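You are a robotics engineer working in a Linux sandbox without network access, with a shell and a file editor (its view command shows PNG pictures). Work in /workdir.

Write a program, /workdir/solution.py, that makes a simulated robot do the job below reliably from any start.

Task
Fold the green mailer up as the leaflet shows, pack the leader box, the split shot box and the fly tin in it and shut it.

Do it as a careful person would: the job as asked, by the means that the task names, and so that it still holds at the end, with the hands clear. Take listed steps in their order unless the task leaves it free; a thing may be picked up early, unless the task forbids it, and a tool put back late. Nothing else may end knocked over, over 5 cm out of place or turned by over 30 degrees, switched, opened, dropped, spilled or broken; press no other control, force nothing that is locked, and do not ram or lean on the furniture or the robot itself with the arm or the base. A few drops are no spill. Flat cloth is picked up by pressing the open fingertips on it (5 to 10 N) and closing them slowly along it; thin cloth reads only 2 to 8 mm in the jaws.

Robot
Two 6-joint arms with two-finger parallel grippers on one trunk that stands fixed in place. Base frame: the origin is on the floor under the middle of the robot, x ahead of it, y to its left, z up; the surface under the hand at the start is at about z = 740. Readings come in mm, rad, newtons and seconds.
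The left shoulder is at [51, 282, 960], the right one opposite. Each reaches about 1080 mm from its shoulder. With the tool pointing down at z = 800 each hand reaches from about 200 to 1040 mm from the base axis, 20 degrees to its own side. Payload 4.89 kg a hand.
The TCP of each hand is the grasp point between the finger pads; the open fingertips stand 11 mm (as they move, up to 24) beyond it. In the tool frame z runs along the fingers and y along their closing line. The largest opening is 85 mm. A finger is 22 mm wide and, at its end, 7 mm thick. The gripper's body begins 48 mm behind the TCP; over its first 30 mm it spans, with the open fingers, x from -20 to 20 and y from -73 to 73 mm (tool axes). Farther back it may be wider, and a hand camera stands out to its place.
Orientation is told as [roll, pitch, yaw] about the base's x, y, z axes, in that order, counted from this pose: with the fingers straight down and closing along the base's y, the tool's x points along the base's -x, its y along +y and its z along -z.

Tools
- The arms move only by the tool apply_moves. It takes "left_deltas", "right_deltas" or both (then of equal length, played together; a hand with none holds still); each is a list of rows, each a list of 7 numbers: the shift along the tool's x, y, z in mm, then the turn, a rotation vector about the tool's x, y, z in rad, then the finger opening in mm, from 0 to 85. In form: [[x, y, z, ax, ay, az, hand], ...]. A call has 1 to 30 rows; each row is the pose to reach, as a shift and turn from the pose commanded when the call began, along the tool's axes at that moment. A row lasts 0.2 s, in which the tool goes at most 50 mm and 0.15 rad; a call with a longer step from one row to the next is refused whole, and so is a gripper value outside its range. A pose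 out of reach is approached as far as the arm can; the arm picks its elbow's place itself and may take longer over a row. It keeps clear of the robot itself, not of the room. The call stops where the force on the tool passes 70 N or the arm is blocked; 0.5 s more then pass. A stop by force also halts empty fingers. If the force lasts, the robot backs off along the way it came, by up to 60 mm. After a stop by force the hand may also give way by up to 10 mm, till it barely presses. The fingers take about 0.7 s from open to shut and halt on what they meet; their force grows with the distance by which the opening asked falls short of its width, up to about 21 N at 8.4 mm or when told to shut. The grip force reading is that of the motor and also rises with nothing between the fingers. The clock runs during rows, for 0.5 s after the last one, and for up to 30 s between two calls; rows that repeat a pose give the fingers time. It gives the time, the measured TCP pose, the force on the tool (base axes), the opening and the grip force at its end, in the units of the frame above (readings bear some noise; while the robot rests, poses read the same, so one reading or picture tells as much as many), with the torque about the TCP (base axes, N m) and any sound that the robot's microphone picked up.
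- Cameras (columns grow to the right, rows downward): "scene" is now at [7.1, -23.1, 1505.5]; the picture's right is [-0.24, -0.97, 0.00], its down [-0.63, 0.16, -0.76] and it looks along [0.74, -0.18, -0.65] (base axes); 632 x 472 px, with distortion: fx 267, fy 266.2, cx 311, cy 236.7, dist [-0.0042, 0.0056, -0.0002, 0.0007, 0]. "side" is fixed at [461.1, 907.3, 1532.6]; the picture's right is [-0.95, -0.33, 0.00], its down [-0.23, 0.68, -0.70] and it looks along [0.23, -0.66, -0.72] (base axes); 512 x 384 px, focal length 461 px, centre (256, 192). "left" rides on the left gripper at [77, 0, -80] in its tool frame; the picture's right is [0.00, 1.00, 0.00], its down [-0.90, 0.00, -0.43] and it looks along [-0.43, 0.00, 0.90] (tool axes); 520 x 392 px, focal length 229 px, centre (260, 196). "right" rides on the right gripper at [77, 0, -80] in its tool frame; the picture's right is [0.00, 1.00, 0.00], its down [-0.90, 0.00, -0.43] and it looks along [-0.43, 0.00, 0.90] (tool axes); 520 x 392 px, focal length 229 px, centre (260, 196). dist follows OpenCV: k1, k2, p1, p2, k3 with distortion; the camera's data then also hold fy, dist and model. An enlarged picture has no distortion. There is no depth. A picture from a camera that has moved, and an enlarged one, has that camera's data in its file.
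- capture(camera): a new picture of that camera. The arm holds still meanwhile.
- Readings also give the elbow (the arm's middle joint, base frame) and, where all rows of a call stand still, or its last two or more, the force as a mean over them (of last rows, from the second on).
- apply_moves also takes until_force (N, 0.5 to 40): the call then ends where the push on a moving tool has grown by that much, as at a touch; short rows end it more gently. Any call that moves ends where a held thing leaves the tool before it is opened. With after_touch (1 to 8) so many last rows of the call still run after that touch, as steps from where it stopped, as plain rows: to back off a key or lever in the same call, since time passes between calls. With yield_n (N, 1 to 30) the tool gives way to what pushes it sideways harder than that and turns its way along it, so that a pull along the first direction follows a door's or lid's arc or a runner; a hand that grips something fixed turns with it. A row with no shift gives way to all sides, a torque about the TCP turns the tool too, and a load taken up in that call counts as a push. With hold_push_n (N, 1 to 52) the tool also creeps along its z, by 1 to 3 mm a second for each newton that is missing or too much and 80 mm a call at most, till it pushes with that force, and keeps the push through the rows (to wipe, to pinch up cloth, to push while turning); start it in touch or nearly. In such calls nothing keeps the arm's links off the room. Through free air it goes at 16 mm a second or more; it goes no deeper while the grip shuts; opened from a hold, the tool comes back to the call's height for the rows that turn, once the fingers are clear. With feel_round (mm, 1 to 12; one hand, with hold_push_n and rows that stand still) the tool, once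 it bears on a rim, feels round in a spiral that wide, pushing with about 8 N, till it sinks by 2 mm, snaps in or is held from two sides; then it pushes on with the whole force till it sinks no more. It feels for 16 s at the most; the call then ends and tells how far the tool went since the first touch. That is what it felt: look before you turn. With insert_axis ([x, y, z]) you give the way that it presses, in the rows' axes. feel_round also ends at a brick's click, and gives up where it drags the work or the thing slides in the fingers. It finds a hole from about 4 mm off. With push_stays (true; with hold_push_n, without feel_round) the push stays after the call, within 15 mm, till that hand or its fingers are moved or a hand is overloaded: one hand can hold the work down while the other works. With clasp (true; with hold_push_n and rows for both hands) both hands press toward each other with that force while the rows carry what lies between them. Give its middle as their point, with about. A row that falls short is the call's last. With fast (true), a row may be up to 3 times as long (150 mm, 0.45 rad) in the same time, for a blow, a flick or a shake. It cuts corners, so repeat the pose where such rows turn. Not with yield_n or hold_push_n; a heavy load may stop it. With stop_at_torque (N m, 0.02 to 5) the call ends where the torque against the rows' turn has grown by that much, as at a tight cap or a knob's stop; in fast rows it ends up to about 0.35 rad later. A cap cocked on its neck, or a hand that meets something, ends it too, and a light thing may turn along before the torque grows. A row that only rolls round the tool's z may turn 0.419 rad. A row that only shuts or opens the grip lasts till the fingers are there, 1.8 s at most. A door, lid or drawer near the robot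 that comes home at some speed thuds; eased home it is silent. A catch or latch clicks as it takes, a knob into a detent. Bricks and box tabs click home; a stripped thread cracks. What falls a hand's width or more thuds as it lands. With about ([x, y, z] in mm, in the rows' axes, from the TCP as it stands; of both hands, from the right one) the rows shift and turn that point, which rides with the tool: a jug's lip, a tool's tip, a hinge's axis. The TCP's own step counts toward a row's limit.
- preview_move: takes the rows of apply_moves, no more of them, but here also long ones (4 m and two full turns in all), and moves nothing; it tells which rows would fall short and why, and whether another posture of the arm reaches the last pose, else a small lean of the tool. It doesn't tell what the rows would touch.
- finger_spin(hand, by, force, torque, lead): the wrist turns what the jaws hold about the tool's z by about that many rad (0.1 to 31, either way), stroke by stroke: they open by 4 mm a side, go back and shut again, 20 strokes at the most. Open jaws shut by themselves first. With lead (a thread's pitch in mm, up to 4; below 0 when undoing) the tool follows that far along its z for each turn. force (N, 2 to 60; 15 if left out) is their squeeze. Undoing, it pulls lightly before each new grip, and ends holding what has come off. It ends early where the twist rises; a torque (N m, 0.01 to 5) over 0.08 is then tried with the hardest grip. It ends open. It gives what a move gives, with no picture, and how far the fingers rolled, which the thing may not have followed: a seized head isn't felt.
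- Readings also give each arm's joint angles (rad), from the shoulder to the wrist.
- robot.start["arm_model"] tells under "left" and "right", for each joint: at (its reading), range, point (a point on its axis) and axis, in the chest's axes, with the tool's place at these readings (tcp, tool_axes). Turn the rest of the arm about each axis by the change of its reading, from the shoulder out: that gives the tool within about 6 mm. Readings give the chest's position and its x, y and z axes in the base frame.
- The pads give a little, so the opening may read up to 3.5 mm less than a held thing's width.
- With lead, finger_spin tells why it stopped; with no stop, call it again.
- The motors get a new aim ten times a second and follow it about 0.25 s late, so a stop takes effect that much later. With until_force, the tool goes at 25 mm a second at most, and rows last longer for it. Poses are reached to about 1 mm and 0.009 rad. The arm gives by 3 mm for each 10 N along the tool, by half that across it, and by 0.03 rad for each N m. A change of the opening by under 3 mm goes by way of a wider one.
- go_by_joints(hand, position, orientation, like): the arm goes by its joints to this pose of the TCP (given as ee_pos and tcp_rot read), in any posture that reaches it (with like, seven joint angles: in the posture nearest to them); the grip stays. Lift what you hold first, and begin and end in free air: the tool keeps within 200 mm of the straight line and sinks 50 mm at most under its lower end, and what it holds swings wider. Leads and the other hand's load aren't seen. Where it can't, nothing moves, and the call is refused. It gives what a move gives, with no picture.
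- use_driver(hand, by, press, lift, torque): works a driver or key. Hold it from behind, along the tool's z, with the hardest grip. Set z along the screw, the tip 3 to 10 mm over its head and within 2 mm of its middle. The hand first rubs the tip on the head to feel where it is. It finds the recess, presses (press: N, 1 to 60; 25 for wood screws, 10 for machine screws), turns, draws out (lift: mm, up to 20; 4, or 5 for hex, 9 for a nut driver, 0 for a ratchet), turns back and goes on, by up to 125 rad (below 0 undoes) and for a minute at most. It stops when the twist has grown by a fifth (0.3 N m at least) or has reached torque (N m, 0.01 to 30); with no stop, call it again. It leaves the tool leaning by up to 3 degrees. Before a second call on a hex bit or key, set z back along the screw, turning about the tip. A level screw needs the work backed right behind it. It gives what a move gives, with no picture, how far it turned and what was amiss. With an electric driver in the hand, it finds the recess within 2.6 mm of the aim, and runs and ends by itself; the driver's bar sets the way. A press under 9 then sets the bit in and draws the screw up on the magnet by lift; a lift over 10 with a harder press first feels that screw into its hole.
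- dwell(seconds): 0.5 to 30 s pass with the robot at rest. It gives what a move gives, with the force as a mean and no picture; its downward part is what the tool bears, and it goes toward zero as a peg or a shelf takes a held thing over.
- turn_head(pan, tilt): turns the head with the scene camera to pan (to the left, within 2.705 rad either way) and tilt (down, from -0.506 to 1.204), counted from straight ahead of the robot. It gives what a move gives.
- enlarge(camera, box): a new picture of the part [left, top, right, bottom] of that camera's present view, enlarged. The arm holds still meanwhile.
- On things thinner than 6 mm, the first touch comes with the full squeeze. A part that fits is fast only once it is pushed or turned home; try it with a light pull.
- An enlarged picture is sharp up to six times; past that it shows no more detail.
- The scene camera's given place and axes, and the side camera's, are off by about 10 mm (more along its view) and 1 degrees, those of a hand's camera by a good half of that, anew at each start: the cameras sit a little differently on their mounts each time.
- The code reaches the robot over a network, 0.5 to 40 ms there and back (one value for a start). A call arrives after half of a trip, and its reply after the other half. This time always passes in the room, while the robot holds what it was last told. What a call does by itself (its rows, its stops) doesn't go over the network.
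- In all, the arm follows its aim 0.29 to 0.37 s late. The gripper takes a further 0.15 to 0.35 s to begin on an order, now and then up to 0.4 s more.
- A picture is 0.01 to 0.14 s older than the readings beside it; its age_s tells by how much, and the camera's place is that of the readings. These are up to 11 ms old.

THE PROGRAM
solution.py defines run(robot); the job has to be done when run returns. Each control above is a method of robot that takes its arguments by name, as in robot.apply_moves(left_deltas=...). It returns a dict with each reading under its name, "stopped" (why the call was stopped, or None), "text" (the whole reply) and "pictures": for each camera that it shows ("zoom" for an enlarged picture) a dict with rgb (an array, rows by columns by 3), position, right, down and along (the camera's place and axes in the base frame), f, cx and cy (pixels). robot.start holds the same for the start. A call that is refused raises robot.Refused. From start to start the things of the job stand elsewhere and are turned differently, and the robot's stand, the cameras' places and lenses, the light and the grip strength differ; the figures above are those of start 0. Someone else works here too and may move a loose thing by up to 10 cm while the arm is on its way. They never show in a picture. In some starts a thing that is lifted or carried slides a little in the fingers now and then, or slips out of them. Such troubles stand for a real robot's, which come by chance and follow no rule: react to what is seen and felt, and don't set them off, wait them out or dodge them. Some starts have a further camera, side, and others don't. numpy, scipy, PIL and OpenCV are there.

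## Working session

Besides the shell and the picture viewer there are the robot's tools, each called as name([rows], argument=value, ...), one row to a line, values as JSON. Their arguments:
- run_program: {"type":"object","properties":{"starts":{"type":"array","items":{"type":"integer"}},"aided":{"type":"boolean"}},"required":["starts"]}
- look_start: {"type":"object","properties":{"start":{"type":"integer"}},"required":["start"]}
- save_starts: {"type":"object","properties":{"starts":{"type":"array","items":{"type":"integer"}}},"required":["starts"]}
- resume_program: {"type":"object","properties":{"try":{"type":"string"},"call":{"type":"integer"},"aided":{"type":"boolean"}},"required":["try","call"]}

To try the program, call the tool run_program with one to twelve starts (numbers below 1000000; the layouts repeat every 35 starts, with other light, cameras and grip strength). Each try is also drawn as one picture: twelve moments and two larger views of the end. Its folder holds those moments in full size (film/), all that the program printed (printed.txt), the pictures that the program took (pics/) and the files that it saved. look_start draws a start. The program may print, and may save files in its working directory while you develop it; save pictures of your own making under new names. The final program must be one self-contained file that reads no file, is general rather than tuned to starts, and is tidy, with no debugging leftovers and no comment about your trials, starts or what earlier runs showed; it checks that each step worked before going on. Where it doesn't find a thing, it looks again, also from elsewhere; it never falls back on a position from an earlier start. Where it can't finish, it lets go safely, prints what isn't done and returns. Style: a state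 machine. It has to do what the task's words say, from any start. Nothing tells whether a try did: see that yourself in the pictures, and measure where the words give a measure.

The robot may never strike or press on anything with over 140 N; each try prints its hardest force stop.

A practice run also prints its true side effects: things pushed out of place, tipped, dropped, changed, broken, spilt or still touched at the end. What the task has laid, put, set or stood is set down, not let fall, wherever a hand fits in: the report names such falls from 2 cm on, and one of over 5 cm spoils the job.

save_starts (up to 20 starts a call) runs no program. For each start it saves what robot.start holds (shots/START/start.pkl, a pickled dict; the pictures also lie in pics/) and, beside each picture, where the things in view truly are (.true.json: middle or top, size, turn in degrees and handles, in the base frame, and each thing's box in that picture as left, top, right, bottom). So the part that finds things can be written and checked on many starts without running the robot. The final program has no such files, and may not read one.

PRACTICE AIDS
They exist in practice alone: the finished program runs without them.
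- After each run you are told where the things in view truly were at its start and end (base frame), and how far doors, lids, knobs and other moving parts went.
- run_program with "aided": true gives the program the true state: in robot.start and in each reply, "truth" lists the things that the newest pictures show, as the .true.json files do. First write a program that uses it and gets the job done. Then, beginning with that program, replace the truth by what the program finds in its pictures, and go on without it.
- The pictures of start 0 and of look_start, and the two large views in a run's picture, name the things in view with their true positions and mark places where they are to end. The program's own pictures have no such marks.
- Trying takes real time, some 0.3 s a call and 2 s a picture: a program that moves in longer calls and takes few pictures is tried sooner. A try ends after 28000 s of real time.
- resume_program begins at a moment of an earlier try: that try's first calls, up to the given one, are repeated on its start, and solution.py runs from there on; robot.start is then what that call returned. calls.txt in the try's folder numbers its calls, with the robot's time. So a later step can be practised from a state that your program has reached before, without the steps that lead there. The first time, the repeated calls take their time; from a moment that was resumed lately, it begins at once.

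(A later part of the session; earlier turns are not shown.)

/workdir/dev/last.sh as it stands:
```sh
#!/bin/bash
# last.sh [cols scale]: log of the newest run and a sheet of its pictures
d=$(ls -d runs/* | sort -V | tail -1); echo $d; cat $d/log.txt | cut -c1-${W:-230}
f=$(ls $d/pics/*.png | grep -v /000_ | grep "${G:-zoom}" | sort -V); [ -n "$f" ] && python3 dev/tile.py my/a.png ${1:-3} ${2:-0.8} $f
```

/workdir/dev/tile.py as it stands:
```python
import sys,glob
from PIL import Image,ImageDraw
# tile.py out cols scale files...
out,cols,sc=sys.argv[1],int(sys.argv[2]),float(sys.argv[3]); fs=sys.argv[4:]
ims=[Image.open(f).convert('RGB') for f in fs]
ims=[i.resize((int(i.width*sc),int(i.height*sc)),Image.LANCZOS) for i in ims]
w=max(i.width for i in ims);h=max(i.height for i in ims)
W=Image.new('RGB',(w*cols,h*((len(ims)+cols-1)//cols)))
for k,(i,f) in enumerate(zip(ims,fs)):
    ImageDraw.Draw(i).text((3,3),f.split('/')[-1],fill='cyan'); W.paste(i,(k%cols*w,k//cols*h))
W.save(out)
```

run_program(starts=[16], aided=true)

```text
start 16: the program ran to its end; ended at 269 s after 94 calls; force stops 0; side effects: none; picture: runs/025_start16/film.png
truly, at the start (base frame, mm): green mailer middle [701.0, -79.0, 741.0], turned -95.0 degrees; leader box middle [863.0, -352.0, 748.0], turned 107.0 degrees; green mailer inside top [705.0, -79.0, 743.0], turned -95.0 degrees; split shot box middle [573.0, -371.0, 748.0], turned -164.0 degrees; fly tin middle [615.0, 174.0, 749.0], turned -50.0 degrees; green mailer right inner wall middle [682.0, -277.0, 741.0], turned to -0.0 degrees (shut 90.0, open 0.0); green mailer right wall top middle [685.0, -243.0, 741.0], turned to -0.0 degrees (shut 90.0, open 0.0); green mailer right outer wall middle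 [688.0, -208.0, 741.0], turned to -0.0 degrees (shut 90.0, open 0.0); green mailer right front ear middle [608.0, -188.0, 741.0], turned to -0.0 degrees (shut 90.0, open 0.0); green mailer left inner wall middle [720.0, 119.0, 741.0], turned to -0.0 degrees (shut 90.0, open 0.0); green mailer left front ear middle [631.0, 46.0, 741.0], turned to -0.0 degrees (shut 90.0, open 0.0); green mailer left wall top middle [716.0, 85.0, 741.0], turned to -0.0 degrees (shut 90.0, open 0.0); green mailer left outer wall middle [713.0, 51.0, 741.0], turned to -0.0 degrees (shut 90.0, open 0.0); green mailer right back ear middle [771.0, -203.0, 741.0], turned to 0.0 degrees (shut 90.0, open 0.0); green mailer left back ear middle [793.0, 31.0, 741.0], turned to 0.0 degrees (shut 90.0, open 0.0); green mailer front wall middle [618.0, -71.0, 741.0], turned to 0.0 degrees (shut 90.0, open 0.0)
truly, at the end (base frame, mm): green mailer middle [717.0, -66.0, 741.0], turned -94.0 degrees; leader box middle [863.0, -352.0, 748.0], turned 107.0 degrees; green mailer inside top [721.0, -67.0, 743.0], turned -94.0 degrees; split shot box middle [573.0, -371.0, 748.0], turned -164.0 degrees; fly tin middle [615.0, 174.0, 749.0], turned -50.0 degrees; green mailer right inner wall middle [710.0, -174.0, 807.0], turned to 74.9 degrees (shut 90.0, open 0.0); green mailer front wall middle [663.0, -63.0, 773.0], turned to 85.5 degrees (shut 90.0, open 0.0); green mailer back wall middle [770.0, -70.0, 773.0], turned to 86.1 degrees (shut 90.0, open 0.0); green mailer left front ear middle [692.0, 30.0, 773.0], turned to 91.9 degrees (shut 90.0, open 0.0); green mailer left back ear middle [754.0, 27.0, 773.0], turned to 88.5 degrees (shut 90.0, open 0.0); green mailer right lid wing middle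 [768.0, -180.0, 854.0], turned to 0.0 degrees (shut 90.0, open 0.0); green mailer right wall top middle [708.0, -204.0, 795.0], turned to 35.9 degrees (shut 90.0, open 0.0); green mailer right front ear middle [679.0, -160.0, 773.0], turned to 88.3 degrees (shut 90.0, open 0.0); green mailer right back ear middle [741.0, -164.0, 773.0], turned to 86.6 degrees (shut 90.0, open 0.0); green mailer right outer wall middle [709.0, -184.0, 766.0], turned to 51.8 degrees (shut 90.0, open 0.0); green mailer left outer wall middle [725.0, 63.0, 742.0], turned to 0.1 degrees (shut 90.0, open 0.0)
truly, parts that move: green mailer right inner wall turns from 90 (shut) to 0 (open) degrees: -0 at the start, -0 to 135.7 on the way, 74.9 at the end; green mailer right wall top turns from 90 (shut) to 0 (open) degrees: -0 at the start, -1.6 to 66 on the way, 35.9 at the end; green mailer right outer wall turns from 90 (shut) to 0 (open) degrees: -0 at the start, -0.1 to 90.5 on the way, 51.8 at the end; green mailer right front ear turns from 90 (shut) to 0 (open) degrees: -0 at the start, -20.8 to 149.2 on the way, 88.3 at the end; green mailer left inner wall turns from 90 (shut) to 0 (open) degrees: -0 at the start, -0 to 0.6 on the way, 0.1 at the end; green mailer left front ear turns from 90 (shut) to 0 (open) degrees: -0 at the start, -20.8 to 155.3 on the way, 91.9 at the end; green mailer left wall top turns from 90 (shut) to 0 (open) degrees: -0 at the start, -0.5 to 0.3 on the way, -0.1 at the end; green mailer left outer wall turns from 90 (shut) to 0 (open) degrees: -0 at the start, -0 to 0.6 on the way, 0.1 at the end
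```

```bash
cd /workdir; dev/last.sh 2 0.8 | grep -v '| *$' | grep -v '| M=([-0-9,]*)$'
```

```text
runs/025_start16
== raise_front_wall real 0
 5 t11 L(-25,-116,28.6)g0 fL(-4,-18,3) fR(1,6,28) | F=26 M=(703,-79,-96,0)
 6 t13 L(-25,-94,54.1)g0 fL(-2,-10,8) fR(0,5,29) | F=58 M=(703,-79,-95,0)
 7 t14 L(-23,-137,27.7)g0 fR(2,5,28) | F=25
 8 t20 L(-24,-18,28.2)g0 fL(-3,-5,10) fR(1,4,28) | F=142 lfe=-13 rfe=-13
 9 t30 fL(-1,-3,7) fR(2,5,29) | F=144 lfe=-21 rfe=-21
 10 t32 L(-24,-105,71.0)g0 fR(2,5,29) | F=85 lfe=-8 rfe=-8
 11 t33 R(-9,19,11.9)g70 | M=(702,-79,-95,0) stopped in row 3 (right hand): HELD
== raise_back_wall real 59
 17 t47 fL(-5,-4,27) R(147,79,23.8)g0 fR(8,2,2) | M=(703,-79,-95,0) rbe=29
 18 t49 fL(-4,-4,26) R(130,78,41.5)g0 fR(4,-1,5) | rbe=60
 19 t51 fL(-4,-4,28) R(166,78,24.1)g0 | rbe=26
 20 t55 fL(-3,-6,26) R(154,78,44.2)g0 | rbe=40
 22 t60 fL(-2,-6,26) R(109,73,19.2)g16 | rbe=41
 23 t62 fL(-4,-3,26) R(110,72,18.9)g3 fR(2,-1,0) | rbe=48
 24 t66 fL(-3,-3,26) R(119,53,21.3)g3 fR(7,4,-8) | B=85 M=(704,-79,-95,0) low=1 rbe=8
 25 t67 L(-0,15,14.3)g70 | B=82 M=(702,-77,-94,2) stopped in row 3 (left hand): HELD
 28 t74 R(116,39,24.0)g4 fR(1,3,11) | B=144 M=(702,-76,-96,3) rbe=-20 row=1
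 29 t83 fR(2,3,8) | B=147 M=(702,-76,-97,3) rbe=-24 row=2
 30 t88 R(117,50,21.7)g3 | B=86 M=(703,-75,-95,1) rbe=7 row=0
 31 t90 R(162,50,63.8)g20 | M=(703,-76,-96,0) rbe=5
== fold_ears right real 160
 32 t93 L(-171,-8,13.5)g60 R(158,92,48.5)g0 | lbe=-12 low=0
 34 t100 fL(-2,-7,21) R(72,26,22.1)g0 | B=80 rbe=146
 35 t110 fL(-1,-6,22) | B=79
 36 t113 fL(-2,-7,22) R(117,36,25.1)g0 | rbe=87
 38 t122 fL(-6,0,20) R(73,-25,24.2)g0 | F=73 M=(713,-64,-94,0) liw=1 rfe=149
 39 t131 fL(-7,0,19) | rbe=86
 40 t133 fL(-6,0,20) R(116,-35,24.4)g0 | rfe=89
 41 t135 L(-171,-5,9.4)g60 | M=(712,-65,-94,0) liw=0 stopped in row 2 (left hand): HELD
== fold_ears left real 251
 45 t146 L(-70,28,24.1)g0 fL(1,-2,2) fR(3,-2,23) | B=77 lbe=149
 47 t158 L(-118,37,28.9)g0 fR(3,-4,24) | lbe=89
 49 t166 L(-72,-32,27.9)g0 fR(2,-3,23) | F=76 M=(713,-65,-94,0) lfe=155
 51 t178 L(-117,-41,30.1)g0 fR(2,-2,23) | F=75 lfe=92
 52 t179 R(169,-3,9.1)g59 |  stopped in row 2 (right hand): HELD
== straighten_walls real 341
 56 t185 L(-39,-59,48.1)g0 fL(-2,-2,1) fR(0,-2,23) | F=93 M=(714,-65,-94,0)
 58 t191 L(-42,-81,44.4)g0 fR(0,-3,23) | F=86
 60 t197 L(-124,50,121.4)g0 fR(1,-2,22) | llw=8
 62 t204 L(-221,-52,130.8)g0 fR(0,-1,22) | llw=2 rfe=88
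 63 t205 R(169,-3,9.2)g60 |  stopped in row 2 (right hand): HELD
== raise_side right real 388
 65 t210 L(-32,1,14.2)g0 R(250,-20,8.2)g0 | B=87 lid=2
 69 t217 fL(-3,-6,26) R(233,-20,30.2)g0 fR(9,-1,3) | riw=14 rwt=13
 70 t220 fL(-3,-5,27) R(201,-20,59.0)g0 fR(4,2,5) | riw=59 rwt=10
 71 t221 fL(-2,-6,27) R(253,-23,28.0)g0 | lid=1 riw=25 rwt=0
 74 t228 fL(-2,-6,26) R(193,-1,29.6)g3 fR(-3,-2,-1) | riw=38 row=2 rwt=4
 75 t232 fL(-1,-4,26) R(94,-1,106.7)g3 fR(6,-1,0) | M=(715,-65,-94,0) rbe=90 rfe=90 riw=7 row=90 rwt=-2
 77 t236 fL(-3,-5,28) R(156,-0,87.5)g3 fR(-1,3,-0) | rbe=87 rfe=89 riw=23 row=48 rwt=0
== roll_side right real 461
 80 t244 fL(-3,-4,28) R(83,0,69.4)g61 fR(7,-1,3) | B=86 F=85 rbe=92 rfe=91 riw=52 row=90 rwt=12
 81 t247 fL(-3,-3,27) R(80,-1,46.5)g39 fR(3,2,0) | rfe=92 riw=120 rwt=10
 82 t248 fL(0,-3,5) R(81,-0,32.9)g36 | rbe=90 rfe=90 riw=134 rwt=9 stopped in row 3 (right hand): HELD
 83 t249 fL(-2,0,3) R(81,1,30.6)g36 fR(1,-0,3) | M=(716,-65,-94,0) riw=136 rwt=8
 84 t252 fL(-0,-0,3) R(94,1,27.7)g14 | F=86 M=(715,-66,-94,0) lbe=88 riw=126 rwt=47
 85 t254 fL(-1,1,4) R(96,1,27.8)g9 fR(4,-1,3) | M=(716,-65,-94,0) riw=122 rwt=58
 86 t255 fL(-1,1,3) R(96,1,27.6)g9 fR(8,-0,16) | riw=121
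 87 t256 fL(-1,1,3) R(96,1,27.4)g9 fR(6,-6,29) | riw=120 rwt=59
 88 t257 R(95,1,26.3)g9 fR(9,-8,42) | riw=119 rwt=61
 89 t264 fR(6,-7,39) | riw=114 rwt=66
 91 t267 fL(0,-0,3) R(94,1,22.3)g30 | M=(717,-65,-94,0) rbe=89 rfe=89 riw=112 row=89 rwt=54
 92 t268 fL(0,-0,2) R(97,2,98.5)g30 | M=(717,-66,-94,0) rbe=87 rfe=88 riw=75 row=52 rwt=36
== snap ('scene',) (60, 0, 30) 250 real 533
{'B': 86, 'F': 86, 'lbe': 88, 'lfe': 92, 'liw': 0, 'llw': 2, 'low': 0, 'lwt': 0, 'lid': 1, 'rbe': 87, 'rfe': 88, 'riw': 75, 'rlw': 0, 'row': 52, 'rwt': 36}
```

```bash
cd /workdir; ls; wc dev/*
```

```text
dev
dump.py
mont.py
my
pics
runs
shots
solution.py
start0
   48   178  2749 dev/chk.py
   19    47   776 dev/e1.py
   19    44  1114 dev/e2.py
   17    54  1190 dev/e3.py
    4    55   303 dev/last.sh
   16    54   966 dev/lay.py
   60   386  2968 dev/lib0.py
   49   193  2804 dev/lib1.py
    3    22   186 dev/mk.sh
   19    61  1159 dev/ortho.py
  257  1357 10383 dev/p1_core.py
  233  1330 11230 dev/p3_job.py
   79   342  5152 dev/shim.py
   11    41   544 dev/tile.py
  834  4164 41524 total
```

```bash
cd /workdir; cat dev/p1_core.py
```

```text
"""Folds the green mailer, packs three things in it and shuts it.

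The mailer's frame has its origin on the table under the middle of the base panel,
u to the mailer's right, v toward its lid and z up. Lengths are mm, angles degrees.
"""
import re
from collections import namedtuple

import cv2
import numpy as np
from scipy.spatial.transform import Rotation

X, Y, Z = np.eye(3)
HANDS = ("left", "right")
HAND = {-1: "left", 1: "right"}
SIDE = {"left": -1, "right": 1}
TOOL_DOWN = np.diag([-1.0, 1.0, -1.0])
TABLE_Z = 740.0


class Failure(Exception):
    """A step that cannot be brought off."""


# ---------------------------------------------------------------- geometry

def vec(*values):
    return np.array(values, float)


def unit(a):
    a = np.asarray(a, float)
    return a / np.linalg.norm(a)


def cos_sin(degrees):
    return np.cos(np.radians(degrees)), np.sin(np.radians(degrees))


def turn(axis, degrees):
    return cv2.Rodrigues(unit(axis) * np.radians(degrees))[0]


def frame(rotation=np.eye(3), origin=(0, 0, 0)):
    f = np.eye(4)
    f[:3, :3], f[:3, 3] = rotation, origin
    return f


def carry(f, points):
    return np.asarray(points, float) @ f[:3, :3].T + f[:3, 3]


def table_frame(x, y, yaw):
    return frame(turn(Z, yaw), (x, y, TABLE_Z))


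def steps(start, end, size):
    """Evenly spaced values after start, up to and with end."""
    return np.linspace(start, end, max(1, int(np.ceil(abs(end - start) / size))) + 1)[1:]


# ---------------------------------------------------------------- the mailer

CARD = 3.0
Panel = namedtuple("Panel", "parent hinge outward length outline")


def build_panels():
    """The blank as it lies flat: each panel's crease, reach from it and outline."""
    def whole(half):
        return half + [(-u, v) for u, v in half[::-1]]

    def flip(points, su, sv):
        return [(su * u, sv * v) for u, v in points]

    wall = [(94.8, 51.6), (94.8, 114.0)]
    notch = [(10.7, 114.0), (9.2, 108.7), (5.3, 104.8), (1.0, 103.5)]
    ear = [(94.8, 54.6), (137, 55.3), (141, 59.3), (141, 96), (116.4, 110.6), (94.8, 112)]
    wing = [(87.1, 117.4), (99, 119.7), (112, 125.8), (129, 140.6), (141, 159), (141, 188), (87.1, 207.5)]
    flap = [(82.5, 214), (82.5, 248), (80.8, 256.5), (76, 264), (68.5, 268.8), (60, 270.5)]
    table = {"base": (None, (0, 0), (0, 1), 0, whole([(98.2, -51.6), (98.2, 51.6)])),
             "front wall": ("base", (0, -51.6), (0, -1), 62.4, flip(whole(wall + notch), 1, -1)),
             "back wall": ("base", (0, 51.6), (0, 1), 62.8, whole(wall)),
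             "lid": ("back wall", (0, 114.4), (0, 1), 99.6, whole([(87.1, 114.4), (87.1, 214)])),
             "tuck flap": ("lid", (0, 214), (0, 1), 56.5, whole(flap))}
    for s, side in HAND.items():
        out = (s, 0)
        for name, parent, u0, u1, v0, v1 in (("outer wall", "base", 98.2, 161.2, 52.7, 52.7),
                                             ("wall top", side + " outer wall", 161.2, 168.1, 48.3, 48),
                                             ("inner wall", side + " wall top", 168.1, 228.7, 48, 45.6)):
            outline = flip([(u0, -v0), (u1, -v1), (u1, v1), (u0, v0)], s, 1)
            table[f"{side} {name}"] = (parent, (s * u0, 0), out, u1 - u0, outline)
        table[side + " front ear"] = ("front wall", (s * 94.8, -78), out, 46.2, flip(ear, s, -1))
        table[side + " back ear"] = ("back wall", (s * 94.8, 78), out, 46.2, flip(ear, s, 1))
        table[side + " lid wing"] = ("lid", (s * 87.1, 173), out, 53.9, flip(wing, s, 1))
    return {name: Panel(parent, vec(*hinge, CARD / 2), vec(*out, 0), length, np.array(outline, float))
            for name, (parent, hinge, out, length, outline) in table.items()}


PANELS = build_panels()


def panel_frames(angles):
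    """For each panel, the frame that takes its flat points to where they are when folded so."""
    frames = {"base": np.eye(4)}
    for name, panel in PANELS.items():
        if panel.parent:
            rotation = turn(np.cross(panel.outward, Z), angles.get(name, 0.0))
            frames[name] = frames[panel.parent] @ frame(rotation, panel.hinge - rotation @ panel.hinge)
    return frames


# ---------------------------------------------------------------- the hands

Pose = namedtuple("Pose", "tip axes gap")
PAD_HALF_WIDTH, PAD_THICKNESS = 11.0, 7.0


def tip_length(gap):
    return np.interp(gap, [0, 20, 40, 60, 72, 85], [23.8, 24.1, 22.3, 18.8, 15.5, 10.8])


def aim(wrist, camera):
    """Tool axes with the wrist in one direction from the tips and the camera toward another."""
    z = -unit(wrist)
    x = unit(vec(*camera) - z * (z @ vec(*camera)))
    return np.column_stack([x, np.cross(z, x), z])


def tip_corners(axes, gap=0.0):
    """The outer corners of the fingertips, from the middle between them."""
    return np.array([axes @ (i * PAD_HALF_WIDTH, j * (gap / 2 + PAD_THICKNESS), 0)
                     for i in (-1, 1) for j in (-1, 1)])


def reach_toward(axes, direction, gap=0.0):
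    return (tip_corners(axes, gap) @ direction).max()


def finger_points(gap):
    """Points along the fingers' edges, in tool axes from the middle between the tips."""
    pad = [(11, 0, 37), (11, 0, 0), (11, 7, 0), (11, 7, 37), (19, 7, 42), (19, 7, 60)]
    back = [(7, 7, 3), (7, 13, 14), (7, 13, 35), (13, 23, 44), (13, 32, 51)]
    edge = np.vstack([np.linspace(a, b, 16) for line in (pad, back) for a, b in zip(line, line[1:])])
    return np.vstack([(edge + gap / 2 * Y) * (i, j, -1) for i in (-1, 1) for j in (-1, 1)])


def within(outline, points):
    """Which of the points lie inside the outline."""
    a, b = outline, np.roll(outline, -1, axis=0)
    x, y = points[:, :1], points[:, 1:2]
    crosses = (a[:, 1] > y) != (b[:, 1] > y)
    beyond = ((b[:, 0] - a[:, 0]) * (y - a[:, 1]) > (x - a[:, 0]) * (b[:, 1] - a[:, 1])) == (b[:, 1] > a[:, 1])
    return (crosses & beyond).sum(axis=1) % 2 == 1


def touching(angles, name, spot, axes, gap=0.0):
    """The pose in which the fingers just touch a panel's outer face, the tips at a spot of the blank."""
    f = panel_frames(angles)[name]
    local = f[:3, :3].T @ axes
    corners = tip_corners(local, gap)
    weights = np.exp(corners[:, 2] / 2)
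    tip = vec(*spot, 0) - weights @ corners / weights.sum()
    points = tip + finger_points(gap) @ local.T
    tip[2] -= points[within(PANELS[name].outline, points), 2].max()
    return Pose(carry(f, tip), axes, gap)


def placed(f, pose):
    return Pose(carry(f, pose.tip), f[:3, :3] @ pose.axes, pose.gap)


def shifted(pose, by=(0, 0, 0), gap=None):
    return Pose(pose.tip + vec(*by), pose.axes, pose.gap if gap is None else gap)


def pressing(pose, force):
    """Where to aim so that the springy arm, held up at this pose, exerts that force."""
    along = pose.axes[:, 2]
    return shifted(pose, 0.23 * vec(*force) + 0.25 * along * (along @ vec(*force)))


class Hands:
    """Moves the fingertips along poses given in the base frame."""

    def __init__(self, robot):
        self.robot, self.reading = robot, robot.start
        self.heard = ""
        self.aimed = {}
        for hand in HANDS:
            self.adopt(hand, min(self.gap(hand), 85.0))

    def gap(self, hand):
        return self.reading[hand + "_finger_gap"]

    def force(self, hand):
        return vec(*self.reading[hand + "_ft_force"])

    def tool(self, hand):
        axes = Rotation.from_euler("xyz", self.reading[hand + "_tcp_rot"]).as_matrix() @ TOOL_DOWN
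        return frame(axes, self.reading[hand + "_ee_pos"])

    def measured(self, hand, gap=None):
        gap = self.gap(hand) if gap is None else gap
        return placed(self.tool(hand), Pose(tip_length(gap) * Z, np.eye(3), gap))

    def adopt(self, hand, gap):
        self.aimed[hand] = self.measured(hand, gap)

    def wait(self, seconds):
        self.reading = self.robot.dwell(seconds=seconds)

    def move(self, paths, step=45.0, spin=0.14):
        """Plays one list of poses for each hand given, in step. Tells whether they ran through."""
        rows, hiccups = self.interpolate(paths, step, spin), 0
        while any(rows.values()):
            self.reading = self.robot.apply_moves(**{
                hand + "_deltas": [self.delta(self.aimed[hand], pose) for pose in poses[:30]]
                for hand, poses in rows.items()})
            self.heard += self.reading["text"]
            stop = self.reading["stopped"]
            if not stop and "short by" not in self.reading["text"]:
                self.aimed.update({hand: poses[:30][-1] for hand, poses in rows.items()})
                rows = {hand: poses[30:] for hand, poses in rows.items()}
                continue
            number = re.search(r"row (\d+)", stop or "")
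            rows = {hand: poses[min(len(poses), int(number.group(1)) if number else 30) - 1:]
                    for hand, poses in rows.items()}
            for hand in HANDS if stop else rows:
                self.adopt(hand, (rows[hand][0] if hand in rows else self.aimed[hand]).gap)
            hiccups += 1
            if "held thing" not in (stop or "") or hiccups > 4:
                return False
            rows = self.interpolate(rows, step, spin)
        return True

    def interpolate(self, paths, step, spin):
        rows = {hand: [self.aimed[hand]] for hand in paths}
        for i in range(max(map(len, paths.values()))):
            legs = {}
            for hand, path in paths.items():
                a, b = rows[hand][-1], path[min(i, len(path) - 1)]
                legs[hand] = a, b, Rotation.from_matrix(a.axes.T @ b.axes).as_rotvec()
            count = max(max(np.linalg.norm(self.delta(a, b)[:3]) / step, np.linalg.norm(twist) / spin, 1)
                        for a, b, twist in legs.values())
            for hand, (a, b, twist) in legs.items():
                rows[hand] += [Pose(a.tip + t * (b.tip - a.tip) + (1 - t) * (tip_length(b.gap) - tip_length(a.gap)) * a.axes[:, 2],
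                                    a.axes @ cv2.Rodrigues(twist * t)[0], b.gap) for t in steps(0, 1, 1.0001 / count)]
        return {hand: poses[1:] for hand, poses in rows.items()}

    @staticmethod
    def delta(start, end):
        a, b = (pose.tip - tip_length(pose.gap) * pose.axes[:, 2] for pose in (start, end))
        twist = Rotation.from_matrix(start.axes.T @ end.axes).as_rotvec()
        return [float(value) for value in (*start.axes.T @ (b - a), *twist, end.gap)]
```

```bash
cd /workdir; cat dev/p3_job.py dev/shim.py; cat dev/mk.sh dev/last.sh
```

```text
# ---------------------------------------------------------------- the job

def blend(at, stations, values):
    return vec(*(np.interp(at, stations, column) for column in zip(*values)))


class Job:
    def __init__(self, robot):
        self.robot = robot
        self.hands = Hands(robot)
        self.place = np.eye(4)
        self.angles = {}

    # -- moves in the mailer's frame

    def go(self, paths, step=45.0, spin=0.14):
        world = {hand: [placed(self.place, pose) for pose in path] for hand, path in paths.items()}
        if not self.hands.move(world, step, spin):
            raise Failure("a hand was held up on its way")

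    def at(self, hand):
        return placed(np.linalg.inv(self.place), self.hands.aimed[hand])

    def really_at(self, hand):
        return placed(np.linalg.inv(self.place), self.hands.measured(hand))

    def felt(self, hand):
        return self.place[:3, :3].T @ self.hands.force(hand)

    def travel(self, targets, height=100.0):
        """Up, across and down to each hand's pose."""
        paths = {}
        for hand, pose in targets.items():
            now = self.at(hand)
            paths[hand] = [shifted(now, max(0, height - now.tip[2]) * Z), shifted(pose, max(0, height - pose.tip[2]) * Z), pose]
        return self.go(paths)

    @staticmethod
    def standing(u, v, axes, gap, height):
        """The pose whose lowest fingertip corner is at that height."""
        return Pose(vec(u, v, height + reach_toward(axes, -Z, gap)), axes, gap)

    @staticmethod
    def aside(hand):
        return Pose(vec(SIDE[hand] * 220, -50, 130), aim(Z, -Y), 0)

    def bear_down(self, hand, force):
        now = self.at(hand)
        self.go({hand: [pressing(self.standing(*now.tip[:2], now.axes, now.gap, CARD), -force * Z)]}, step=6)

    def let_up(self, hand):
        now = self.at(hand)
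        self.go({hand: [self.standing(*self.really_at(hand).tip[:2], now.axes, now.gap, 12)]}, step=12)

    def bent(self, changes):
        return {**self.angles, **changes}

    @staticmethod
    def beside_edge(name, offset):
        panel = PANELS[name]
        return Pose(vec(*panel.hinge[:2], 8) + offset + panel.outward * (panel.length + PAD_HALF_WIDTH + 8), aim(Z, panel.outward), 0)

    def rub_up(self, hand, name, offset, squeeze, angle):
        """Presses a fingertip against a flat panel's edge and rubs it up along its arc."""
        panel = PANELS[name]
        outward, length, axes = panel.outward, panel.length, aim(Z, panel.outward)

        def on_arc(a, radius):
            c, s = cos_sin(a)
            return Pose(hinge + outward * (radius * c + PAD_HALF_WIDTH) + Z * (radius * s - 1.3), axes, 0)

        hinge = panel.hinge + offset
        for attempt in range(3):
            bite = 2.5
            self.go({hand: [on_arc(0, length + 8), on_arc(0, length - bite)]}, step=4)
            for _ in range(4):
                missing = squeeze + 2 * attempt - self.felt(hand) @ outward
                if missing < 2:
                    break
                bite += np.clip(missing / 2.2, 1, 5)
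                self.go({hand: [on_arc(0, length - bite)] * 2}, step=3)
            error = (self.really_at(hand).tip - hinge) @ outward - PAD_HALF_WIDTH - length
            hinge, bite = hinge + error * outward, bite + error
            self.go({hand: [on_arc(a, length - bite) for a in (*steps(0, 9, 1.5), *steps(9, 30, 3.5))]})
            follows = self.felt(hand) @ outward > 2
            self.go({hand: [on_arc(a, length - np.interp(a, [30, 70], [bite, 2])) for a in steps(30, angle, 5)]})
            self.go({hand: [on_arc(angle - 8, length + 12)] + [on_arc(a, length + 16) for a in steps(angle - 8, 20, 20)]})
            if follows:
                return
        raise Failure(f"the {name} does not come up off the table")

    def scoop(self, name, offset, radius, angle, lean):
        """A fingertip under a panel that is hinged on the table, leaning away from its crease."""
        panel = PANELS[name]
        c, s = cos_sin(lean)
        axes = aim(s * panel.outward + c * Z, panel.outward)
        c, s = cos_sin(angle)
        corner = panel.hinge + offset + panel.outward * (radius * c + CARD / 2 * s) + Z * (radius * s - CARD / 2 * c)
        tip = corner + PAD_HALF_WIDTH * axes[:, 0]
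        return Pose(vec(*tip[:2], max(tip[2], 1 + reach_toward(axes, -Z))), axes, 0)

    def raise_front_wall(self):
        name, offset = "front wall", -25 * X
        self.travel({"left": self.beside_edge(name, offset), "right": self.standing(-10, 20, aim((0, 0.5, 1), -Y), 70, 12)})
        self.bear_down("right", 38)
        self.rub_up("left", name, offset, 14, 60)

        def under(a, radius=52):
            return self.scoop(name, offset, radius, a, np.interp(a, [10, 40], [20, 35]))

        self.go({"left": [under(5, 80), under(8, 66), under(8, 55)] + [under(a) for a in steps(8, 152, 7)]})
        self.hands.wait(9)
        self.go({"left": [under(a) for a in steps(152, 70, 12)] + [under(60, 90)]})
        self.let_up("right")
        self.observe()

    def raise_back_wall(self):
        name = "right back ear"
        self.travel({"left": self.aside("left"), "right": shifted(self.beside_edge(name, 0), 100 * Z)})
        self.travel({"right": self.beside_edge(name, 0), "left": self.standing(0, 12, aim((0, -0.4, 1), -Y), 70, 12)})
        self.bear_down("left", 35)
        self.rub_up("right", name, 0, 8, 60)
        self.go({"right": [self.scoop(name, 0, 62, 5, 15), self.scoop(name, 0, 50, 8, 15)]
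                 + [self.scoop(name, 0, 40, a, np.interp(a, [10, 40], [15, 30])) for a in steps(0, 92, 8)]
                 + [self.scoop(name, 0, 45, 50, 30), self.scoop(name, 0, 70, 45, 30)]})

        def on_ear(wall, ear, slant, gap, back=0.0):
            c, s = cos_sin(slant)
            grip = Pose(vec(117, 72, CARD / 2) + back * vec(c, s, 0), aim((c, s, 0), -Y), gap)
            return placed(panel_frames({"back wall": wall, name: ear})[name], grip)

        def swung(wall, gap=0):
            return on_ear(wall, np.interp(wall, [0, 90, 135, 150], [48, 5, -10, -22]), np.interp(wall, [0, 80], [15, 45]), gap)

        self.go({"right": [on_ear(0, 45, 15, 20, 45)]})
        self.go({"right": [swung(0, 16)]}, step=10)
        self.go({"right": [swung(0)] * 2})
        self.go({"right": [swung(a) for a in steps(0, 85, 5)]})
        self.let_up("left")
        now = self.at("left")
        self.go({"left": [shifted(now, (0, -15, 90)), shifted(now, (-240, -60, 110))]})
        self.go({"right": [swung(a) for a in steps(85, 150, 5)]})
        self.hands.wait(9)
        self.go({"right": [swung(a) for a in steps(150, 86, 8)]})
        self.go({"right": [swung(86, 20)] * 2 + [on_ear(86, 5, 45, 20, 60)]})
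        self.observe()

    def fold_ears(self, hand):
        s, other = SIDE[hand], HAND[-SIDE[hand]]
        leans = {"back": ([0, 50, 140], [(1.2 * s, 0, 1), (0.9 * s, -0.35, 1), (0.25 * s, -0.35, 1)]),
                 "front": ([0, 90, 140], [(0.3 * s, -0.4, 1), (0.35 * s, -0.1, 1), (0.4 * s, -0.05, 1)])}

        def pushing(end, a):
            name = f"{hand} {end} ear"
            return touching(self.bent({name: a}), name, (s * 128, 76 if end == "back" else -76), aim(blend(a, *leans[end]), -Y))

        first = pushing("back", -35)
        self.travel({hand: shifted(first, (s * 45, 0, 20)), other: self.standing(-s * 170, -5, aim((0, -0.1, 1), -Y), 60, 12)})
        self.bear_down(other, 25)
        for end in ("back", "front"):
            if end == "front":
                self.travel({hand: pushing(end, -35)}, height=85)
            self.go({hand: [pushing(end, a) for a in steps(-40, 153, 8)]})
            self.hands.wait(9)
            self.go({hand: [pushing(end, a) for a in steps(153, 65, 12)]})
        self.let_up(other)
        self.observe()

    def straighten_walls(self):
        def on_front(a):
            return touching({"front wall": a}, "front wall", (-40, -104), aim((-0.2, -0.6, 1), -Y))

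        def on_back(a):
            return touching({"back wall": a}, "left lid wing", (-126, 170), aim((-1.2, 0.1, 1), -Y))

        self.bear_down("right", 25)
        self.travel({"left": on_front(60)}, height=85)
        self.go({"left": [on_front(a) for a in steps(60, 95, 6)]})
        self.hands.wait(3)
        self.go({"left": [on_front(a) for a in steps(95, 70, 4)]})
        self.travel({"left": shifted(on_back(110), -60 * X)}, height=85)
        self.go({"left": [shifted(on_back(62), -60 * X), on_back(62)] + [on_back(a) for a in steps(62, 97, 4)]})
        self.hands.wait(3)
        self.go({"left": [on_back(a) for a in steps(97, 75, 3)] + [shifted(on_back(75), -60 * X), self.aside("left")]})
        self.let_up("right")
        self.observe()

    def raise_side(self, hand):
        s, other = SIDE[hand], HAND[-SIDE[hand]]
        inner, outer, offset = hand + " inner wall", hand + " outer wall", -20 * Y
        self.travel({hand: self.beside_edge(inner, offset), other: self.standing(-s * 35, 2, aim((-0.08 * s, -0.1, 1), (-0.3 * s, -1, 0)), 0, 12)})
        self.bear_down(other, 30)
        self.rub_up(hand, inner, offset, 9, 70)

        def raised(wall, gap=0, back=0.0):
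            grip = Pose(vec(s * (206 + back - min(wall / 12, 4.5)), 0, CARD / 2), aim((s, -0.3, 0), -Y), gap)
            return placed(panel_frames({outer: wall, inner: np.interp(wall, [0, 90], [45, 4])})[inner], grip)

        mouth = shifted(raised(0, 30), (s * 7, 0, -8))
        self.go({hand: [shifted(self.at(hand), 25 * Z), shifted(mouth, (s * 45, 0, 28))]})
        self.go({hand: [mouth]}, step=12)
        self.go({hand: [raised(0, gap) for gap in (20, 8, 0, 0)]})
        self.go({hand: [raised(a) for a in steps(0, 91, 6)]})
        self.hands.wait(2)
        self.go({hand: [raised(a) for a in steps(91, 48, 10)]})
        self.go({hand: [raised(48, 30)] * 2 + [raised(48, 30, 40)]})
        self.observe()

    def roll_side(self, hand):
        s = SIDE[hand]
        face = PANELS["right outer wall"].hinge[0] + CARD / 2

        def astride(out, height, lean, gap):
            """The outer finger's tip so far outside the upright wall; the other finger reaches over it."""
            c, sin = cos_sin(lean)
            return Pose(vec(s * (face + out - gap / 2 * c), 0, height + gap / 2 * sin), aim((s * sin, -0.5, c), -Y), gap)

        self.go({hand: [astride(150, 125, 40, 60), astride(155, 32, 50, 60)]})
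        self.go({hand: [astride(105, 38, 50, 60), astride(70, 50, 50, 60), astride(35, 54, 50, 60), astride(0, 45, 50, 60)]}, step=10)
        self.go({hand: [astride(0, 45, lean, 40 + 0.4 * lean) for lean in steps(50, 0, 5)]})
        self.go({hand: [astride(0, 30, 0, 36)]}, step=5)
        self.go({hand: [astride(0, 27, 0, gap) for gap in steps(36, 12, 4)]})
        self.go({hand: [shifted(astride(0, 27, 0, 10), gap=0)] * 3})
        for z in (20, 13, 6):
            self.go({hand: [shifted(astride(0, z, 0, 10), gap=0)]}, step=3)
        self.hands.wait(6)
        self.go({hand: [shifted(astride(0, 22, 0, 10), gap=0)]}, step=6)
        self.go({hand: [shifted(astride(0, 22, 0, 10), gap=30)] * 2})
        self.go({hand: [shifted(astride(0, 100, 0, 10), gap=30)]})
        self.let_up(HAND[-s])
        self.observe()

# ================= dev shim
import time
T0=time.time(); LOG=open('log.txt','w')
np.set_printoptions(precision=1, suppress=True, linewidth=200)
def log(*a): print(*a,file=LOG,flush=True)
SHORT={'front wall':'F','back wall':'B','lid':'lid','tuck flap':'T'}
def short(n): return SHORT.get(n,''.join(w[0] for w in n.split()))
def truth_angles(r): return {t['name'].replace('green mailer ',''):t['now'] for t in r.get('truth',[]) if 'now' in t}
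class DevRobot:
    def __init__(s,robot): s.r=robot; s.start=robot.start; s.Refused=robot.Refused; s.n=0; s.job=None; s.prev={}; s.last=robot.start; s.pl=true_place(robot.start,np.eye(4)); s.ang=truth_angles(robot.start)
    def __getattr__(s,name):
        def f(**kw):
            r=getattr(s.r,name)(**kw); s.n+=1
            if 'truth' in r: s.last=r; s.ang.update(truth_angles(r)); s.pl=true_place(r,s.pl)
            if name in('apply_moves','dwell') and s.job is not None and VERBOSE:
                inv=np.linalg.inv(s.job.place); out=[]
                for h in HANDS:
                    A=Rotation.from_euler('xyz',r[h+'_tcp_rot']).as_matrix()@TOOL_DOWN
                    tip=carry(inv,vec(*r[h+'_ee_pos'])+tip_length(r[h+'_finger_gap'])*A[:,2]); F=inv[:3,:3]@vec(*r[h+'_ft_force'])
                    if h+'_deltas' in kw: out.append(f"{h[0].upper()}({tip[0]:.0f},{tip[1]:.0f},{tip[2]:.1f})g{r[h+'_finger_gap']:.0f}")
                    if np.linalg.norm(F)>2: out.append(f"f{h[0].upper()}({F[0]:.0f},{F[1]:.0f},{F[2]:.0f})")
                extra=[l.replace('; the commanded pose is now the measured one','').replace('the held thing left the tool','HELD')[:160] for l in r['text'].split('\n') if not re.match(r'(time|left_|right_|chest|head pan|stops so far|(left|right) joints allow)',l)]
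                log(f" {s.n} t{r['time']:.0f}",*out,'|',s.changes(r),*extra)
            elif 'truth' in r and VERBOSE:
                c=s.changes(r)
                if c: log(f' {s.n} {name} |',c)
            return r
        return f
    def changes(s,r):
        o={short(n):round(a) for n,a in truth_angles(r).items()}
        for t in r.get('truth',[]):
            if t['name']=='green mailer': o['M']=(*map(int,t['centre'][:2]),int(t['yaw']),t['tilt'])
            elif 'foot_top_z' in t and 'leaflet' not in t['name']:
                p=carry(np.linalg.inv(true_place(r,s.job.place)),t['centre'])
                if abs(p[0])<110 and abs(p[1])<70: o[t['name'][:3]]=(*map(int,p.round()),int(t['yaw']),t['tilt'])
        c=' '.join(f'{k}={v}'.replace(' ','') for k,v in sorted(o.items()) if v!=s.prev.get(k,0)); s.prev.update(o); return c
def true_place(r,old):
    T={t['name'].replace('green mailer ',''):t for t in r.get('truth',[])}
    if 'green mailer' not in T: return old
    m=T['green mailer']; F=panel_frames(truth_angles(r)); a=[vec(0,0)]; b=[m['centre'][:2]]
    for n,t in T.items():
        if 'pivot' in t and (PANELS[n].parent=='base' or (n.endswith('top') and PANELS[n].parent in T)):
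            a.append(carry(F[n],PANELS[n].hinge)[:2]); b.append(t['pivot'][:2])
    a=np.array(a); b=np.array(b); best=min(m['yaw']+np.linspace(-.45,.45,19),key=lambda y:np.var(b-a@turn(Z,y)[:2,:2].T,0).sum()+.1*(y-m['yaw'])**2)
    return table_frame(*(b-a@turn(Z,best)[:2,:2].T).mean(0),best)
VERBOSE=True
class DevMixin:
    def snap(s,cams=('scene','side'),at=(0,20,40),w=480):
        for cam in cams:
            c=s.robot.start['pictures'].get(cam) or s.__dict__.get('c_'+cam) or s.robot.capture(camera=cam)['pictures'][cam]
            s.__dict__['c_'+cam]=c
            d=carry(s.place,at)-c['position']; z=d@c['along']; x=c['cx']+c['f']*(d@c['right'])/z; y=c['cy']+c['f']*(d@c['down'])/z
            h=w/2*c['f']/z; H,W=c['rgb'].shape[:2]
            s.robot.enlarge(camera=cam,box=[int(max(0,x-h)),int(max(0,y-h*.75)),int(min(W,x+h)),int(min(H,y+h*.75))])
class TruthJob(DevMixin,Job):
    def observe(s,*a,**k):
        s.place=s.robot.pl; s.angles.update(s.robot.ang)
def begin(robot,cls=TruthJob):
    d=DevRobot(robot); j=cls(d); d.job=j; return j
def do(j,*names):
    for n in names:
        n=n if isinstance(n,tuple) else (n,)
        log('==',*n,f'real {time.time()-T0:.0f}')
        try: getattr(j,n[0])(*n[1:])
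        except Failure as e: log('FAIL',e); j.snap(); break
    log({short(k):round(v) for k,v in sorted(j.robot.ang.items())})
def dump(j,*keys):
    inv=np.linalg.inv(j.robot.pl)
    for t in j.robot.last['truth']:
        if any(k in t['name'] for k in keys): log('   ',t['name'][13:],t.get('now'),*(f"{k}{carry(inv,np.ravel(t[k])[:3])}" for k in ('centre','pivot','handles') if k in t))
def peek(j,hand,at,frm,camera=(0,0,1),w=120):
    """look with a hand camera from frm toward at"""
    at,frm=vec(*at),vec(*frm); A=aim(frm-at,camera)@turn(Y,25.5)
    j.travel({hand:Pose(frm-A@vec(77,0,-80-10.8),A,85)},130)
    c=j.robot.capture(camera=hand)['pictures'][hand]; d=carry(j.place,at)-c['position']; z=d@c['along']; x=c['cx']+c['f']*(d@c['right'])/z; y=c['cy']+c['f']*(d@c['down'])/z; h=w/2*c['f']/z
    j.robot.enlarge(camera=hand,box=[int(x-h),int(y-h*.75),int(x+h),int(y+h*.75)])
def regrip(j,**gaps):
    for h,g in gaps.items(): j.hands.adopt(h,g)
#!/bin/bash
# mk.sh: body of run() on stdin
cd /workdir; cat dev/p[0-9]_*.py dev/shim.py > solution.py; cat >> solution.py; python3 -c "import ast;ast.parse(open('solution.py').read())"
#!/bin/bash
# last.sh [cols scale]: log of the newest run and a sheet of its pictures
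d=$(ls -d runs/* | sort -V | tail -1); echo $d; cat $d/log.txt | cut -c1-${W:-230}
f=$(ls $d/pics/*.png | grep -v /000_ | grep "${G:-zoom}" | sort -V); [ -n "$f" ] && python3 dev/tile.py my/a.png ${1:-3} ${2:-0.8} $f
```

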